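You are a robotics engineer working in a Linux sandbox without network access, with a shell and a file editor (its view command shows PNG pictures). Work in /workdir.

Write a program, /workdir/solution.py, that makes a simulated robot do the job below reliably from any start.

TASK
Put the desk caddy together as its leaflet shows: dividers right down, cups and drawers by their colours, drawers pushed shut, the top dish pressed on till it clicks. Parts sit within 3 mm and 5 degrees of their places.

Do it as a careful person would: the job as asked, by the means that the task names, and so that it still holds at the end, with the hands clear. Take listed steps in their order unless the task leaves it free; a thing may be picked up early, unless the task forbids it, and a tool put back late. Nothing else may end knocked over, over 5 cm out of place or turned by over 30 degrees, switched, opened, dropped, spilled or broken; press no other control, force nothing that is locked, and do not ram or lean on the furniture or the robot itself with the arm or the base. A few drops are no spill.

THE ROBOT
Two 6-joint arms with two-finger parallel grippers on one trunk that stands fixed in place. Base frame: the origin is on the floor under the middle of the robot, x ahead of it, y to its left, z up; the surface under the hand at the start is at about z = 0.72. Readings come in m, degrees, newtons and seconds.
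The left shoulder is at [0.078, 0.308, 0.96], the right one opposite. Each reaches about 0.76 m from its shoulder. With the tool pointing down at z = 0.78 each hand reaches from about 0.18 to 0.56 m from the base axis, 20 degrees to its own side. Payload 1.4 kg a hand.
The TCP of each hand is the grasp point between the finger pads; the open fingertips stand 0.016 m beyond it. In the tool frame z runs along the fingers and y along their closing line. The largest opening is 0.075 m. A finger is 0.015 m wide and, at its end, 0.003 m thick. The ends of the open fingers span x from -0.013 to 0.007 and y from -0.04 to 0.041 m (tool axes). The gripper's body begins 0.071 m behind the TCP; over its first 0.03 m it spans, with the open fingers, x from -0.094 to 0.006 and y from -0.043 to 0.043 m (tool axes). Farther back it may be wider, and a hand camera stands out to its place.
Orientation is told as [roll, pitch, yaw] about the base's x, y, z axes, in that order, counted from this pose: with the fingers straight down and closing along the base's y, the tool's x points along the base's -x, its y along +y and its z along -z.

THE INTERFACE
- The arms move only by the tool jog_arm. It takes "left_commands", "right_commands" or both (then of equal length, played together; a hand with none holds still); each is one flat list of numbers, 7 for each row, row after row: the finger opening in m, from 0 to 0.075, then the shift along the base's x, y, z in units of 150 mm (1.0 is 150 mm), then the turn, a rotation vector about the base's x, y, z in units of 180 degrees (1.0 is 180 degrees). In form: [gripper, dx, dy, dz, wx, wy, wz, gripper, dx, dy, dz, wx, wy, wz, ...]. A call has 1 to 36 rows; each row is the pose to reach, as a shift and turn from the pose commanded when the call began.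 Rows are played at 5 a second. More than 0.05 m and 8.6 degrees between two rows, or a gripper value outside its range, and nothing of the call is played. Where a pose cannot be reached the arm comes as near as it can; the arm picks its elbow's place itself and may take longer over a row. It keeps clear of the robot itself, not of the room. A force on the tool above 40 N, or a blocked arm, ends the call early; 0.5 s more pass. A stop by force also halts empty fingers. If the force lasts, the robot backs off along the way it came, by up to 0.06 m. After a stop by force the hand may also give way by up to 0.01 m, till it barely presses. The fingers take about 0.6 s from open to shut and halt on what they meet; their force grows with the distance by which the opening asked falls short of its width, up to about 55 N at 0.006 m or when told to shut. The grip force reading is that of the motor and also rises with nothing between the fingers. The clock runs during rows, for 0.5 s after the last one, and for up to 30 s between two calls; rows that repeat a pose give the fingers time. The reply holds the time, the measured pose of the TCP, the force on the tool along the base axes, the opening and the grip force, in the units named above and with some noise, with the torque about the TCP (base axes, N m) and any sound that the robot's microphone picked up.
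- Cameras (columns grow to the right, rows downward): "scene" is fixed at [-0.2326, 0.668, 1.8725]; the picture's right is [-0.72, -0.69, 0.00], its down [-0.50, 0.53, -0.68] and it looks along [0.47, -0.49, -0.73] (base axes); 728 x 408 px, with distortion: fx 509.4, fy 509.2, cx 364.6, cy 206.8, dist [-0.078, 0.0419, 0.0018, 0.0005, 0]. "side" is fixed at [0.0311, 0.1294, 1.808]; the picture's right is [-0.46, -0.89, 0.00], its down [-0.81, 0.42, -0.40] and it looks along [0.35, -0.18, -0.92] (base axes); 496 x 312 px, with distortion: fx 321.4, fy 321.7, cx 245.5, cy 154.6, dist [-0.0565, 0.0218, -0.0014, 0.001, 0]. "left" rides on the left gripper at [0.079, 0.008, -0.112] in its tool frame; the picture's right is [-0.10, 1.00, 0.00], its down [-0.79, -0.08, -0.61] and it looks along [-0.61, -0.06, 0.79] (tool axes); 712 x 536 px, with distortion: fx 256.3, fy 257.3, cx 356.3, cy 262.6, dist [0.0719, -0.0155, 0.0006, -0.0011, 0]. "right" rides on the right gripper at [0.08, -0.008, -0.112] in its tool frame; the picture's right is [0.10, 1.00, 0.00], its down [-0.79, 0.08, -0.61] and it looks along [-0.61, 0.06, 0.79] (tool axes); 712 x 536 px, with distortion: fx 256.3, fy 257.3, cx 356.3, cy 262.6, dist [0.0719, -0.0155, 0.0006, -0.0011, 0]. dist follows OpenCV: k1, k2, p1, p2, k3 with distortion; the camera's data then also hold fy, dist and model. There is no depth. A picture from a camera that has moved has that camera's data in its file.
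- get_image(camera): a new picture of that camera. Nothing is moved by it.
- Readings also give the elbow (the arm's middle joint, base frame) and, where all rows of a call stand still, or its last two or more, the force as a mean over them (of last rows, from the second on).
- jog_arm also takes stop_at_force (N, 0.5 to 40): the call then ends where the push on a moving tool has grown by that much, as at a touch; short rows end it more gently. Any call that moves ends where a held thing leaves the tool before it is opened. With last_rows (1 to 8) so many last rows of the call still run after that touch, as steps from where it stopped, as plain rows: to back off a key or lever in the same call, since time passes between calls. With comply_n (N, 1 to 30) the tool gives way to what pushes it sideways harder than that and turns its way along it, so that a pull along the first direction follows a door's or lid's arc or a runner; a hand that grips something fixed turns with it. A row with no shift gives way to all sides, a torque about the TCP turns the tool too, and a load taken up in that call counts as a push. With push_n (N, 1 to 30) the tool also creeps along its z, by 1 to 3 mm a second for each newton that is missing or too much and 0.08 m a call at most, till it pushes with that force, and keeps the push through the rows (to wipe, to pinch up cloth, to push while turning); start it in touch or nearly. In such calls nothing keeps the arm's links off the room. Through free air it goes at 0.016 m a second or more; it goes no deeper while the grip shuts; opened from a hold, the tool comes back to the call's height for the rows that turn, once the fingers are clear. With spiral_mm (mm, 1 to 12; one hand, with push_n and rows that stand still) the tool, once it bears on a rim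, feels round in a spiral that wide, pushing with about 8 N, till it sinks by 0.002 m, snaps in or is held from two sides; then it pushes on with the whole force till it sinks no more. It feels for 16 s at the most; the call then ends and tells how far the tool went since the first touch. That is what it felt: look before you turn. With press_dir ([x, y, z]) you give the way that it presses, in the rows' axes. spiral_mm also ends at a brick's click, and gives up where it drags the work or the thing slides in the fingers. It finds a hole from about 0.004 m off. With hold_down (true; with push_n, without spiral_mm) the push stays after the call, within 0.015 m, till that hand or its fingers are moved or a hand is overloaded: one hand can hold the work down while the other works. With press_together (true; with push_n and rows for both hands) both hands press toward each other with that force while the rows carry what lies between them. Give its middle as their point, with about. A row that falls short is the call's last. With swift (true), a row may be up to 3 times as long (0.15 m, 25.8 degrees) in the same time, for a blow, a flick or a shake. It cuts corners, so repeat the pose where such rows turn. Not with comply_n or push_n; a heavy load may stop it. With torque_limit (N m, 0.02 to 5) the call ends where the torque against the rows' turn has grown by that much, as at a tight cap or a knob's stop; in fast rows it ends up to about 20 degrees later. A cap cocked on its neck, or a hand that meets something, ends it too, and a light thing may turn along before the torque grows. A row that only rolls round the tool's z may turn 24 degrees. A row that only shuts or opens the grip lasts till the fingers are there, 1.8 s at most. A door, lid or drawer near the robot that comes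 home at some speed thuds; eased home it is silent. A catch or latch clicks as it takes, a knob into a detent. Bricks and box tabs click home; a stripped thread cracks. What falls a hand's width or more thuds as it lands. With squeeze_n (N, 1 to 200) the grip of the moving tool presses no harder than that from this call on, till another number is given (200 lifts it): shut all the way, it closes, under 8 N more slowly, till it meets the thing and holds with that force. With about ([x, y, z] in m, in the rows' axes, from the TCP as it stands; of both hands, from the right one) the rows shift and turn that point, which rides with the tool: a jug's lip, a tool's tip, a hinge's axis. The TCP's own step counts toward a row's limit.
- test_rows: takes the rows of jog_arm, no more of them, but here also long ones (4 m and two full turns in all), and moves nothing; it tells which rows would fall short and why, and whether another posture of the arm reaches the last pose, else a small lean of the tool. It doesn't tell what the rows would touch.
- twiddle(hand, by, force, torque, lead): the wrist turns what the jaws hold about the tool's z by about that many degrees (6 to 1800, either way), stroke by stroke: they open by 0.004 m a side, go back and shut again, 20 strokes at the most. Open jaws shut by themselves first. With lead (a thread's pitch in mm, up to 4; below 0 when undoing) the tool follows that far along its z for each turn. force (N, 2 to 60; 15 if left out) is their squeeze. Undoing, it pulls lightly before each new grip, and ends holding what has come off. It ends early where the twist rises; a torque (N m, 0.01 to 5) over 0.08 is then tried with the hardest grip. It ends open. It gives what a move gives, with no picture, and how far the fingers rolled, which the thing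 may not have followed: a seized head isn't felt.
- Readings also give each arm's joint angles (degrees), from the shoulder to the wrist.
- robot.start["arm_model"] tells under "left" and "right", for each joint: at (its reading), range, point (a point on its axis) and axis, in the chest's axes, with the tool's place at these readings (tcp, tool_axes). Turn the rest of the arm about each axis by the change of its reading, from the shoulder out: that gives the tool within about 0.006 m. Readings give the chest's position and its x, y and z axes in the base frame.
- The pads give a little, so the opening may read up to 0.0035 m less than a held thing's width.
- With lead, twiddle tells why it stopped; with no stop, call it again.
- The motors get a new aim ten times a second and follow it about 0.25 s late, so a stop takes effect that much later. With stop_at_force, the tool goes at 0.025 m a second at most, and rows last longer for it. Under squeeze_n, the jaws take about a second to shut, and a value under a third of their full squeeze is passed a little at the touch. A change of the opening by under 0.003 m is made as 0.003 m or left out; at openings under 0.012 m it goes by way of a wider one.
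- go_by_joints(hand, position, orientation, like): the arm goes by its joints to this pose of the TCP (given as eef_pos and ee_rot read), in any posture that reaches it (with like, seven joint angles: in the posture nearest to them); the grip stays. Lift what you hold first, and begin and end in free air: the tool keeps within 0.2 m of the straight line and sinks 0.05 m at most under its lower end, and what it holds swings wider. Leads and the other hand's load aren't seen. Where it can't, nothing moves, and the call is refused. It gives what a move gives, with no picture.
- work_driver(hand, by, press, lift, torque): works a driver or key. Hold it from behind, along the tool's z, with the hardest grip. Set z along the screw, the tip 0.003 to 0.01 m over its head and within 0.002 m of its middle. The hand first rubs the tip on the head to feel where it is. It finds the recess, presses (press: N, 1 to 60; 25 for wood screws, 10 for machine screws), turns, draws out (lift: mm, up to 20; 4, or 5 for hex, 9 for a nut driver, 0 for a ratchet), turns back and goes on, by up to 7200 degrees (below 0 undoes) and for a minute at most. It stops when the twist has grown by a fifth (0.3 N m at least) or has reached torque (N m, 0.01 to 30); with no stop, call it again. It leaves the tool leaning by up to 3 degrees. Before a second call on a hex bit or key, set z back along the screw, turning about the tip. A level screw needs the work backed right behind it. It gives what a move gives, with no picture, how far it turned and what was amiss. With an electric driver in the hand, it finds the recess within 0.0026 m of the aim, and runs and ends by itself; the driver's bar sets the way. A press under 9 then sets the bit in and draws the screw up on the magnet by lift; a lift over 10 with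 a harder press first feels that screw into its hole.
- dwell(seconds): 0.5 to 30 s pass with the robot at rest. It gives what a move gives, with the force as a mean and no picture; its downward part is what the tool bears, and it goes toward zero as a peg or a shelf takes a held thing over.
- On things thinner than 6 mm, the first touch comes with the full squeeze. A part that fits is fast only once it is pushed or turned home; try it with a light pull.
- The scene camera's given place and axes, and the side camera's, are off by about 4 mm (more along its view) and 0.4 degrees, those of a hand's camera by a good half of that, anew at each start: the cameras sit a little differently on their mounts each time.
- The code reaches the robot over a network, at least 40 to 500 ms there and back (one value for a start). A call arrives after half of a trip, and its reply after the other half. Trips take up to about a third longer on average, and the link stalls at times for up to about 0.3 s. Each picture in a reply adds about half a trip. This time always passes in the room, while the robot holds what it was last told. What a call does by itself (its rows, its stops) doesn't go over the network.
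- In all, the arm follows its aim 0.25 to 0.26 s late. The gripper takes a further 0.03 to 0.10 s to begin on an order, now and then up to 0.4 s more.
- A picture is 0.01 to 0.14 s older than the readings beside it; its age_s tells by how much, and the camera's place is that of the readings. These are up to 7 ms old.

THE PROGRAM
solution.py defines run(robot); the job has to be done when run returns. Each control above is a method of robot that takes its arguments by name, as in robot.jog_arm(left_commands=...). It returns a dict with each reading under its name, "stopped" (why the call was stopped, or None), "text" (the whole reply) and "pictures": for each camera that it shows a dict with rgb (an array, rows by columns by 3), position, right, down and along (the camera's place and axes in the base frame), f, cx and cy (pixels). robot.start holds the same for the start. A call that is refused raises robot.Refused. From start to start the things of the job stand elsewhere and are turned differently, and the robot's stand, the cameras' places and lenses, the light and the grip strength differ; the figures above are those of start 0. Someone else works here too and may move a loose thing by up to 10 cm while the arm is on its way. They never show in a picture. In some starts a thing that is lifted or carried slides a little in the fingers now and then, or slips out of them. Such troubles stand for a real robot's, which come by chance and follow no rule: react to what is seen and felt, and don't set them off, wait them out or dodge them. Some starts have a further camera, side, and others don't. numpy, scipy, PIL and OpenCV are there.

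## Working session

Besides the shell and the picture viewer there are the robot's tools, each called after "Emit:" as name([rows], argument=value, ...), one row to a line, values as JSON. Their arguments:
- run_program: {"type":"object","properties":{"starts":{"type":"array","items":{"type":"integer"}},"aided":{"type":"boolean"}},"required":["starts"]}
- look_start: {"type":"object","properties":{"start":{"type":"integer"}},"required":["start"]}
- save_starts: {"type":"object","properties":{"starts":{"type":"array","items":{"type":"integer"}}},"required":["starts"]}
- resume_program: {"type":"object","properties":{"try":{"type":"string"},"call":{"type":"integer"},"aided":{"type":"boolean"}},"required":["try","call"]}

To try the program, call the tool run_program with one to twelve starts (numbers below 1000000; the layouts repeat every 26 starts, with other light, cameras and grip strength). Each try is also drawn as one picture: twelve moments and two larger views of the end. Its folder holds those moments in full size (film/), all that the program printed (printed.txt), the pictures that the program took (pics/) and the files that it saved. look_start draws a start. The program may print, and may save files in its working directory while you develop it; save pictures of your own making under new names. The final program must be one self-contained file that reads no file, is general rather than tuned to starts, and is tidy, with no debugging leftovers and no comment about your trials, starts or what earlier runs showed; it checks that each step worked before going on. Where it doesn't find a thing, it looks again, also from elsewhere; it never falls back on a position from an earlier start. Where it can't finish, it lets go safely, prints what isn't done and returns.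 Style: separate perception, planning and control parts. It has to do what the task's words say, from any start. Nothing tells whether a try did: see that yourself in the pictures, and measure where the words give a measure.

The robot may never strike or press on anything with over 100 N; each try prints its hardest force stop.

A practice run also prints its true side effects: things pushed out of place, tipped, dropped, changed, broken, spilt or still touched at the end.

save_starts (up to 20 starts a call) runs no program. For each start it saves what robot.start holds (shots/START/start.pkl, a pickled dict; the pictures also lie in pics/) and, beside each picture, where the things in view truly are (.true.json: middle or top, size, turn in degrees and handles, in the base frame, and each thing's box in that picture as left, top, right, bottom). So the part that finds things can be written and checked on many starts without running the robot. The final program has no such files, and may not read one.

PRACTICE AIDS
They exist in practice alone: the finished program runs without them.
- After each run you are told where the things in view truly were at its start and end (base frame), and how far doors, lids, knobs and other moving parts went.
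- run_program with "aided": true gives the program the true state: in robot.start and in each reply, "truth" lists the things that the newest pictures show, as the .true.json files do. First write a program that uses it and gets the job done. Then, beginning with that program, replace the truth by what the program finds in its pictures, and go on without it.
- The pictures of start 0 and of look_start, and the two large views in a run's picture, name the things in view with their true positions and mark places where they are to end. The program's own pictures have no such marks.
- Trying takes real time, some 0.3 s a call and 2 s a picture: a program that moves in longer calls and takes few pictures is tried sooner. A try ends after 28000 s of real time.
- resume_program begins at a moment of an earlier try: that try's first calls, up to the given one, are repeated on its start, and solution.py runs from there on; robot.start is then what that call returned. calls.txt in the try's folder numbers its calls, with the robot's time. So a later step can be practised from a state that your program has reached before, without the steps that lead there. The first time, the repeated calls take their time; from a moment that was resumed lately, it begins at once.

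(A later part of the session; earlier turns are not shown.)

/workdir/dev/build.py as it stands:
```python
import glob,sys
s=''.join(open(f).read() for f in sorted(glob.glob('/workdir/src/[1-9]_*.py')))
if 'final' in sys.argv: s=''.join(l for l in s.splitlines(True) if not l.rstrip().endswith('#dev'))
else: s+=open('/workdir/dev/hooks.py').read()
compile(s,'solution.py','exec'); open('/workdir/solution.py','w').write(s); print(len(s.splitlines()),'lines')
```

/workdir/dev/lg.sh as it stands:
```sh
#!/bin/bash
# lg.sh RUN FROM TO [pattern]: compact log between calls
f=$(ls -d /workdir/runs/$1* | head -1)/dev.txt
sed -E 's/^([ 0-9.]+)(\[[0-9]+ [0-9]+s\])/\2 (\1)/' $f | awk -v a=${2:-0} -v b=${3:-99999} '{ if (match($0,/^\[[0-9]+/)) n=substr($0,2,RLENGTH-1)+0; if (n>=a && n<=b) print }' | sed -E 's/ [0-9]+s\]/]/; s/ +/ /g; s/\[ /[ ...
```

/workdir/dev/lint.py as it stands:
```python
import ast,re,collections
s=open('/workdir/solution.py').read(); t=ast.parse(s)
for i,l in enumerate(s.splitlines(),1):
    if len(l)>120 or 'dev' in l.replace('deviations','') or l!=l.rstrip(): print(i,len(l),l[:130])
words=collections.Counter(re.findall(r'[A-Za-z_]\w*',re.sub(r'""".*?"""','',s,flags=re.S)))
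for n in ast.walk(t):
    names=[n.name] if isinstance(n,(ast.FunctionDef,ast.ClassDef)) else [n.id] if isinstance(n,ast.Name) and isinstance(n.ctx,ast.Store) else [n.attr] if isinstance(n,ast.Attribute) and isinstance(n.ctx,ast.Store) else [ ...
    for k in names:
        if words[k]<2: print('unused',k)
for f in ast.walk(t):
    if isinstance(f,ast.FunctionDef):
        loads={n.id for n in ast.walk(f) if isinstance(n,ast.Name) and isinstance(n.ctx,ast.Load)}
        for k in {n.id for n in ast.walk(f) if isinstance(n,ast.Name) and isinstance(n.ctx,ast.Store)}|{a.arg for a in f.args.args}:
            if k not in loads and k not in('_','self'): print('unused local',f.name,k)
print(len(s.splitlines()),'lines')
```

```bash
cd /workdir; dev/lg.sh 045 40 195 'look' | cut -c1-170; ls dev/*.py | tr '\n' ' '; echo; sed -n 1,60p dev/t72.py; sed -n '/^class Outline/,/^def fit_edges/p' src/3_perception.py
```

```text
[48] look body=0.65/690 red dra=0.60/68 body [1.2 1.7 0.2] | [0.1 -0.6 0.1 -0.4 0 0] true [0.1 -1.6 0.2] yaw 0
[51] look body=0.66/687 yellow =0.39/71 moved [-0.1 -2.7 0.2 -0.2 -0.2 0] body [1.2 1.1 -0] | [-0.1 -2.7 0.2 -0.2 -0.2 0] true [-0.8 -2.6 0.2] yaw 0
[54] look body=0.66/695 green d=0.75/53 body [0.8 0.4 -0] | [0 -0.4 0 -0.1 0 -0.1] true [0.1 -1.6 0.2] yaw 0
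[57] look body=0.66/694 green d=0.74/46 | [-0.1 -0.2 0 -0.1 0 -0.1] true [0.1 -1.6 0.2] yaw 0
[60] look body=0.66/697 yellow =0.43/77 | [-0.1 -2.5 0.2 -0.2 -0.2 0.1] true [-0.8 -2.6 0.2] yaw 0
[63] look body=0.66/693 yellow =0.45/80 | [0 -2.8 0.1 -0.2 -0.1 0] true [-0.8 -2.6 0.2] yaw 0
[71] look body=0.65/719 yellow =0.63/62 | [-0.1 -0.6 0.2 -0.5 0 0.1] true [-0.9 0.4 0.2] yaw 0
[74] look body=0.67/716 red dra=0.60/68 | [0 -0.9 0.1 -0.2 -0.1 0.1] true [0.1 -0.6 0.2] yaw 0
[77] look body=0.67/723 red dra=0.61/69 | [0.1 -0.9 0.1 -0.2 0 0.1] true [0.1 -0.6 0.2] yaw 0
[80] look body=0.67/734 yellow =0.65/66 | [0 -0.6 0.2 -0.4 0 0.1] true [-0.9 0.4 0.2] yaw 0
[83] look body=0.65/721 green d=0.74/47 | [0 0.1 0 -0.1 0 -0] true [0.1 0.4 0.2] yaw 0
[97] look body=0.61/730 red dra=0.46/70 | [0.1 -1.1 0.1 -0.3 0 0] true [-0.8 -6.6 0.2] yaw 0
[100] look body=0.62/696 yellow =0.39/76 moved [-0.1 -4.9 0 0.1 0 -0.1] body [0.8 0.3 -0.2] | [-0.1 -5.5 0 0.1 0 -0.1] true [-0.8 -5.6 0.2] yaw 0
[103] look body=0.62/692 green d=0.63/59 | [-0.1 0.5 0.1 -0.1 -0.1 -0.1] true [-0.9 -0.6 0.2] yaw 0
[106] look body=0.62/688 green d=0.64/59 | [-0.2 0.4 0.1 -0.1 -0.1 -0.1] true [-0.9 -0.6 0.2] yaw 0
[109] look body=0.61/687 yellow =0.42/76 | [-0.1 -5.4 0 0.1 0 -0.1] true [-0.8 -5.6 0.2] yaw 0
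[112] look body=0.62/671 yellow =0.42/76 | [-0.1 -5.4 0 0 0 -0.1] true [-0.8 -5.6 0.2] yaw 0
[119] look body=0.60/710 yellow =0.50/44 body [-0.5 2.1 -0.6] | [-0.1 0.1 0.1 -0.2 0 -0.1] true [0.2 -0.1 0.2] yaw 0
[122] look body=0.63/666 red dra=0.56/82 moved [-0.1 -5.4 0 0.1 -0.1 -0] body [-0.3 1 -0.2] | [-0.1 -6.5 0 0.1 -0.1 -0] true [-0.6 -7.2 0.2] yaw 0
[125] look body=0.63/664 red dra=0.58/82 | [-0.1 -6.4 0 0.2 -0.1 -0] true [-0.6 -7.2 0.2] yaw 0
[133] look body=0.64/696 red dra=0.69/60 body [-0.2 1.8 -0.6] | [0.1 0 0.1 -0.2 0 0] true [-0.7 -0.8 0.2] yaw 0
[136] look body=0.63/700 red dra=0.70/60 | [0 0 0.1 -0.2 -0.1 -0.1] true [-0.7 -0.8 0.2] yaw 0
[139] look body=0.64/708 yellow =0.63/61 | [-0.3 -0.1 0.2 -0.4 -0.1 -0] true [-0.7 -0.8 0.2] yaw 0
[142] look body=0.63/704 green d=0.77/50 | [0 0.1 0.1 -0.2 0.1 -0.1] true [-0.7 -0.8 0.2] yaw 0
[154] look body=0.60/712 red dra=0.58/62 | [0 0.1 0.1 -0.1 0 -0.1] true [-0.8 0.8 0.2] yaw 0
[157] look body=0.62/677 yellow =0.50/75 moved [-0.1 -4.2 0 0.2 -0.1 -0.1] | [-0.1 -4.4 0 0.2 -0.1 -0.1] true [-0.7 -3.2 0.2] yaw 0
[160] look body=0.63/633 green d=0.57/72 moved [-0.2 -4.5 0 0.1 -0.1 -0.2] | [-0.2 -4.5 0 0.1 -0.1 -0.2] true [-0.7 -3.2 0.2] yaw -1
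[163] look body=0.63/635 green d=0.56/75 | [-0.1 -4.8 0 0 0 -0.1] true [-0.7 -3.2 0.2] yaw -1
[166] look body=0.64/619 green d=0.65/63 | [0 -4.7 0.1 -0.1 0 -0] true [-0.7 -3.2 0.2] yaw -1
[174] look body=0.63/642 green d=0.72/49 body [-0.1 1.3 -0.5] | [-0.1 0.5 0.1 -0.1 0.1 -0.1] true [0.2 0.3 0.2] yaw 0
[177] look body=0.63/649 yellow =0.50/75 | [-0.1 -4.4 0.1 0 -0.1 -0] true [-0.5 -4.8 0.2] yaw 0
[180] look body=0.63/645 yellow =0.50/75 | [0 -4.4 0.1 0 -0.1 0] true [-0.5 -4.8 0.2] yaw 0
[187] look body=0.63/670 yellow =0.65/60 body [0.2 2.5 -0.9] | [-0.2 0 0.2 -0.4 0 -0] true [0.3 -0.3 0.2] yaw 0
[190] look body=0.63/668 red dra=0.70/59 | [0.1 0 0.1 -0.2 0 -0] true [-0.7 -0.3 0.2] yaw 0
[193] look body=0.62/669 red dra=0.68/61 | [0.1 0 0.1 -0.2 0 -0] true [-0.7 -0.3 0.2] yaw 0
dev/base0.py dev/base1.py dev/build.py dev/bundle.py dev/e10.py dev/e11.py dev/e3.py dev/e4.py dev/e5.py dev/e6.py dev/e7.py dev/e8.py dev/e9.py dev/e_tidy.py dev/e_tidy2.py dev/ed.py dev/edge0.py dev/ev.py dev/exp1.py dev/exp2.py dev/exp_push.py dev/exp_push2.py dev/geo.py dev/hooks.py dev/kin.py dev/lint.py dev/logs.py dev/mkres.py dev/models0.py dev/mont.py dev/off.py dev/rp.py dev/score.py dev/t1.py dev/t10.py dev/t11.py dev/t12.py dev/t13.py dev/t14.py dev/t15.py dev/t16.py dev/t2.py dev/t20.py dev/t21.py dev/t22.py dev/t23.py dev/t24.py dev/t25.py dev/t26.py dev/t27.py dev/t28.py dev/t29.py dev/t3.py dev/t30.py dev/t31.py dev/t32.py dev/t33.py dev/t34.py dev/t35.py dev/t36.py dev/t37.py dev/t38.py dev/t39.py dev/t4.py dev/t40.py dev/t41.py dev/t42.py dev/t43.py dev/t44.py dev/t45.py dev/t46.py dev/t47.py dev/t48.py dev/t49.py dev/t5.py dev/t50.py dev/t51.py dev/t52.py dev/t53.py dev/t54.py dev/t55.py dev/t56.py dev/t57.py dev/t58.py dev/t6.py dev/t60.py dev/t61.py dev/t62.py dev/t63.py dev/t64.py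 dev/t65.py dev/t66.py dev/t67.py dev/t7.py dev/t70.py dev/t71.py dev/t72.py dev/t73.py dev/t74.py dev/t8.py dev/t9.py dev/x_dish.py dev/x_dish2.py dev/x_drop.py 
exec(open('/workdir/dev/rp.py').read())
import sys
from multiprocessing import Pool
for kv in sys.argv[1:]: exec(kv)
cases=[]
for d in sorted(glob.glob('/workdir/runs/0[34]*')):
    if not os.path.exists(d+'/looks.pkl'): continue
    if int(os.path.basename(d)[:3])<33: continue
    L=pickle.load(open(d+'/looks.pkl','rb'))
    for i,l in enumerate(L):
        if l['kind']=='seek' and len(l['seek'])==4 and l['seek'][3]==35 and i+3<len(L) and all(k['kind']=='seek' and len(k['seek'])==2 for k in L[i+1:i+4]): cases.append((os.path.basename(d),i))
        if l['kind']=='snap' and i+3<len(L) and [k['call']-l['call'] for k in L[i+1:i+4]]==[2,4,6] and L[i+3]['kind']=='snap': cases.append((os.path.basename(d),i))
    # new style
def one(c):
    R=Run(c[0]); l=R.looks[c[1]]; name,x,y,_=l['seek'] if 'seek' in l else (n:='top dish' if '041' in c[0] else 'pink cup',*apply(R.looks[c[1]+1]['after']['things'][n][1],R.things[n].shape.middle)[:2],0); part=R.things[name]; views=[]
    for k in R.looks[c[1]+1:c[1]+4]:
        R.restore(k['after']); (h,p),=k['pics'].items(); p=dict(p,rgb=R.rgb(p)); R.arms[h].picture=lambda:p; views.append(R.scene.snapshot(R.arms[h]))
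    G=[]; globals()['dev_guess']=lambda thing,fit,group,merit:G.append((merit,fit.support.get(thing,0),thing.pose))
    part.put(part.shape.resting(UPRIGHT,x,y,DESK),None); t0=time.time(); ok=R.scene.recognise(views,part); t=k['truth'][name][0]
    G.sort(key=lambda g:-g[0]); m,s,P=G[0]; other=next((g for g in G if apart(g[2],P)[1]>30 and apart(g[2]@at(yaw=180),P)[1]>30 or not part.shape.symmetric and apart(g[2],P)[1]>30),(0,0))
    old=R.looks[min(c[1]+4,len(R.looks)-1)]; old=(old['before']['state'] if old['before'] else old['after'])['things'][name][1]
    return f"{c[0]} {k['call']} {name[:6]} {time.time()-t0:.0f}s {ok} {m:.0f}/{s:.2f} next {other[0]:.0f}/{other[1]:.2f} err {(apply(P,part.shape.middle)-np.array(t['centre'])*1e3).round()} up{P[2,:3].round(1)} yaw {yaw_of(P):.0f} true {t['yaw']:.0f} tilt {t.get('tilt')}"
print(len(cases))
with Pool(2) as p:
    for r in p.imap(one,cases): print(r,flush=True)
class Outline:
    """The edges of some things that a view should show, and the contrast expected across each."""

    def __init__(self, view, things, gap=3.0):
        self.view, self.things = view, things
        origin = view.owner.camera[:3, 3]
        points = np.vstack([t.points for t in things])
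        ways = np.vstack([t.shape.ways @ t.pose[:3, :3].T for t in things])
        ranks = np.concatenate([t.shape.ranks for t in things])
        whose = np.repeat(np.arange(len(things)), [len(t.shape.ranks) for t in things])
        pixels = view.project(points)
        along = view.project(points + ways) - pixels
        stride = 2 ** np.ceil(np.log2(np.maximum(gap / (Shape.SPACING * norm(along, axis=1) + 0.05), 1)))
        keep = np.flatnonzero(view.inside(pixels, 5) & (ranks % stride == 0))
        keep = keep[view.trace(unit(points[keep] - origin))[0] > norm(points[keep] - origin, axis=1) - 0.4]
        points, ways, pixels, whose = points[keep], ways[keep], pixels[keep], whose[keep]
        across = unit(along[keep])[:, ::-1] * [-1, 1]
        slopes = np.stack([((view.project(points + 0.1 * e) - pixels) * across).sum(1) * 10 for e in np.eye(3)], 1)
        aside = unit(np.cross(ways, points - origin))
        aside *= 0.6 / ((slopes * aside).sum(1, keepdims=True) + 1e-9)
        contrast, worth = self._expect(np.array([view.things.index(t) for t in things])[whose], unit(points - origin),
                                       view.trace(unit(points - aside - origin)),
                                       view.trace(unit(points + aside - origin)))
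        keep = worth > 0
        self.points, self.pixels, self.across, self.whose = points[keep], pixels[keep], across[keep], whose[keep]
        self.slopes, self.contrast, self.worth = slopes[keep], contrast[keep], worth[keep]

    def __len__(self):
        return len(self.points)

    def _expect(self, own, rays, before, after):
        """The step in log colour across each edge (zero where its sign is unknown) and how much the edge counts."""
        things = self.view.things
        colours = np.log([t.colour for t in things] + [DESK_COLOUR] * 2)
        hands = np.array([t.name == 'hand' for t in things] + [False] * 2)
        (depth_a, met_a, normal_a), (depth_b, met_b, normal_b) = before, after
        jump = np.abs(depth_b - depth_a) > 5
        front = np.where(jump, np.sign(depth_a - depth_b), 0)
        shading = 0.25 * (normal_b - normal_a)[:, 2] + 0.15 * front * np.where(front > 0, normal_b.T, normal_a.T)[2]
        walled = np.array([t.name == 'body' for t in things] + [False] * 2)
        for sign, (depth, met, normal) in ((1, before), (-1, after)):
            low = self.view.owner.camera[2, 3] + depth * rays[:, 2] < DESK + FLOOR + 1
            shading += 0.5 * sign * (jump & walled[met] & low & (normal[:, 2] > 0.9))
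        contrast = colours[met_b] - colours[met_a] + shading[:, None]
        strong = norm(contrast, axis=1)
        grazing = ((met_a == own) & ((normal_a * rays).sum(1) > -0.2)
                   | (met_b == own) & ((normal_b * rays).sum(1) > -0.2))
        unsure = (met_a == -2) | (met_b == -2) | (strong < 0.2) | (grazing & (met_a == met_b))
        worth = np.where(unsure | grazing, 0.35, np.clip(0.4 + 0.6 * strong, 0, 1))
        rounded = (met_a == met_b) & ~jump & ((normal_a * normal_b).sum(1) > 0.5)
        worth[((met_a != own) & (met_b != own)) | hands[met_a] | hands[met_b] | rounded] = 0
        return np.where(unsure[:, None], 0, contrast), worth

    def jacobian(self, nodes):
        """How far each edge moves across itself, in pixels, as each node is nudged in its own axes."""
        blocks = []
        for node in nodes:
            sign = np.array([[int(t.moves_with(node)) - int(node is self.view.owner)] for t in self.things])
            pose, slopes = node.pose, self.slopes * sign[self.whose]
            blocks += [slopes @ pose[:3, :3], np.cross(self.points - pose[:3, 3], slopes) @ pose[:3, :3]]
        return np.hstack(blocks)

    def find_steps(self, centres, reach, most):
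        """The places (pixels across each edge) and strengths of the fitting colour steps in the picture."""
        places = centres[:, None] + np.arange(-reach - 1, reach + 1.01, 0.5)
        pixels = self.pixels[:, None] + places[..., None] * self.across[:, None]
        along = (self.across[:, ::-1] * [1.5, -1.5])[:, None]
        profile = sum(cv2.remap(self.view.image, (pixels + k * along).astype(np.float32), None, cv2.INTER_CUBIC,
                                borderMode=cv2.BORDER_REPLICATE) for k in (-1, 0, 1)) / 3
        slope = profile[:, 2:] - profile[:, :-2]
        steep = norm(slope, axis=2)
        before, here, after = steep[:, :-2], steep[:, 1:-1], steep[:, 2:]
        places = places[:, 2:-2] + 0.25 * (before - after) / np.minimum(before - 2 * here + after, -1e-6)
        relative = slope[:, 1:-1] / (np.maximum(profile[:, 2:-2], 0) + 12)
        height = norm(relative, axis=2)
        expected = norm(self.contrast, axis=1, keepdims=True)
        agree = (unit(relative @ MOSTLY_HUE) * unit(self.contrast @ MOSTLY_HUE)[:, None]).sum(2)
        agree = np.where(expected > 0, agree.clip(0), 1)
        strength = agree * height ** 2 / (height ** 2 + (0.025 + 0.04 * expected) ** 2)
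        strength *= (here >= before) & (here > after) & self.view.inside(pixels[:, 2:-2], 2)
        best = np.argsort(-strength, axis=1)[:, :most]
        return np.take_along_axis(places, best, 1), np.take_along_axis(strength, best, 1)


def attract(places, strengths, offsets, width):
    """For edges lying at these offsets: how sure each is to be on a step, and how far off that step is."""
    gaps = places - offsets[..., None]
    likeness = strengths * np.exp(-0.5 * (gaps / width) ** 2)
    total = likeness.sum(-1)
    return total / (total + 0.25), (likeness * gaps).sum(-1) / (total + 1e-9), likeness.max(-1)


def best_offsets(worth, centres, basis, places, strengths):
    """Searches the shifts centres + basis @ z, z about normal, for the one that puts most edges on steps."""
    some = np.arange(len(worth))[::max(1, len(worth) // 130)]
    centres_all, basis_all = centres, basis
    centres, basis, places, strengths = centres[some], basis[some], places[some], strengths[some]
    worth = worth[some] / worth[some].sum()

    def merit(z, width):
        return attract(places, strengths, centres + z @ basis.T, width)[2] @ worth - 0.004 * (z * z).sum(1)

    spread = np.sqrt((basis ** 2).sum(1).mean())
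    width = np.clip(0.3 * spread, 1.2, 6)
    z = RANDOM.normal(size=(int(np.clip(200 * spread, 100, 2000)), basis.shape[1])) * 1.3
    z[0] = 0
    z = z[np.r_[0, np.argsort(-merit(z, width))[:30]]]
    for width in np.geomspace(width, 0.9, 12):
        sure, gaps, _ = attract(places, strengths, centres + z @ basis.T, width)
        weighted = (sure * worth * 40 / width ** 2)[..., None] * basis
        pull = (weighted * gaps[..., None]).sum(1) - z
        z += np.linalg.solve(weighted.transpose(0, 2, 1) @ basis + np.eye(basis.shape[1]), pull[..., None])[..., 0]
    return centres_all + basis_all @ z[merit(z, 1.0).argmax()]


def match(outlines, centres, basis=None):
    """Matches outlines to their pictures, within the shifts of a basis if there is one.

    Gives, for each edge, how sure the match is, its offset in pixels and how well it fits."""
    reach = 3 if basis is None else int(np.clip(3 * np.percentile(norm(basis, axis=1), 80) + 3, 4, 45))
    pieces = np.split(centres, np.cumsum([len(o) for o in outlines]))
    places, strengths = map(np.vstack, zip(*(o.find_steps(c, reach, 3 + reach // 6) for o, c in zip(outlines, pieces))))
    if basis is not None:
        centres = best_offsets(np.concatenate([o.worth for o in outlines]), centres, basis, places, strengths)
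    sure, gaps, likeness = attract(places, strengths, centres, 1.0)
    return sure, centres + gaps, likeness


@dataclass
class Fit:
    """For each thing, the share of its edges that were found and how many were looked for."""
    support: dict
    amount: dict
    information: np.ndarray

    def saw(self, thing, least=FOUND):
        return self.support.get(thing, 0) >= least

    def overall(self, things):
        amounts = [self.amount.get(t, 0) for t in things]
        return np.dot(amounts, [self.support.get(t, 0) for t in things]) / (sum(amounts) + 20)

    def evidence(self, thing):
        """How many more of a thing's edges were found than it takes."""
        return self.amount.get(thing, 0) * (self.support.get(thing, 0) - FOUND)


def fit_edges(stages, doubts, rounds=4):
```

```bash
cd /workdir/dev; python3 build.py final; python3 lint.py; cmp ../solution.py ../final045.py && echo identical; cp -r ../src ../src_bak046; grep -nE "dev_|#dev|open\(|pickle|truth" ../solution.py; grep -n "#" ../solution.py | grep -v "# ----\|# ====" ; diff ../final043.py ../solution.py
```

```text
1764 lines
unused run
unused __len__
1764 lines
identical
195:# Each thing has its origin in the middle of its underside, x to the right and y to the rear.
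328:# Things are found by their colour and then measured by fitting their model's edges to the pictures.
1019a1020
>     snug: how near its seat it has to be measured, or it is seated once more.
1031a1033
>     snug: float = 2.2
1075c1077
<         rim = 74 if 'blue' in part.name else 55
---
>         rim, rearward = (74, 0.6) if 'blue' in part.name else (55, 0)
1078c1080
<             way=[at(z=rim + 8), at(z=0.5)], guided=20, slack=(1, 1, 4), play=((2, 2, 1), 0.8))
---
>             way=[at(z=rim + 8), at(-0.3, rearward, 0.5)], guided=20, slack=(1, 1, 4), play=((2, 2, 1), 0.8))
1083c1085
<             guided=12, slack=(1, 4, 2), play=((0.4, 4, 0.25), 0.3), watched=True)
---
>             guided=12, slack=(1, 4, 2), play=((0.4, 4, 0.25), 0.3), snug=1.4, watched=True)
1608a1611,1618
>     def way_to_push(self, arm, part):
>         """The fingers' tilt and how far past shut they aim. They lie flat to pass under a higher drawer's handle."""
>         if all(p.parent is not self.body for p in self.kit.parts[self.kit.parts.index(part) + 1:]):
>             return 45, 6
>         poses = {tilt: self.with_fingertip(apply(part.local, HANDLE - [0, 12, 3]), tilt) for tilt in (50, 55, 60)}
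>         clear = [tilt for tilt, pose in poses.items() if hand_shape(0).lowest(pose) > DESK + 3 and arm.ease(pose) > 5]
>         return max(clear, default=45), 9
> 
1611a1622
>         tilt, beyond = self.way_to_push(arm, part)
1615,1616c1626,1627
<             stroke = 24 if y < HANDLE[1] - 28 else HANDLE[1] + 6 - y
<             start = self.with_fingertip((x, y - 12, z - 3), 45)
---
>             stroke = 24 if y < HANDLE[1] - 28 else HANDLE[1] + beyond - y
>             start = self.with_fingertip((x, y - 12, z - 3), tilt)
1621,1622c1632,1633
<             arm.glide(self.with_fingertip((x, y + stroke, z + 3), 45), pace=4)
<             arm.glide(self.with_fingertip((x, y + stroke - 20, z + 4), 45), pace=8)
---
>             arm.glide(self.with_fingertip((x, y + stroke, z + 3), tilt), pace=4)
>             arm.glide(self.with_fingertip((x, y + stroke - 20, z + 4), tilt), pace=8)
1720c1731
<                 self.fit_part(part, 2.2 if attempt < 2 else 3.0)
---
>                 self.fit_part(part, handling_of(part).snug if attempt < 2 else 3.0)
1739a1751
>         """Fits the parts in order. Later work can jolt a drawer out, so these are checked again from the top down."""
1744c1756
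<             done = [part for part in done if handling_of(part).kind != 'drawer' or self.persist(part)]
---
>             done = [part for part in reversed(done) if handling_of(part).kind != 'drawer' or self.persist(part)]
```

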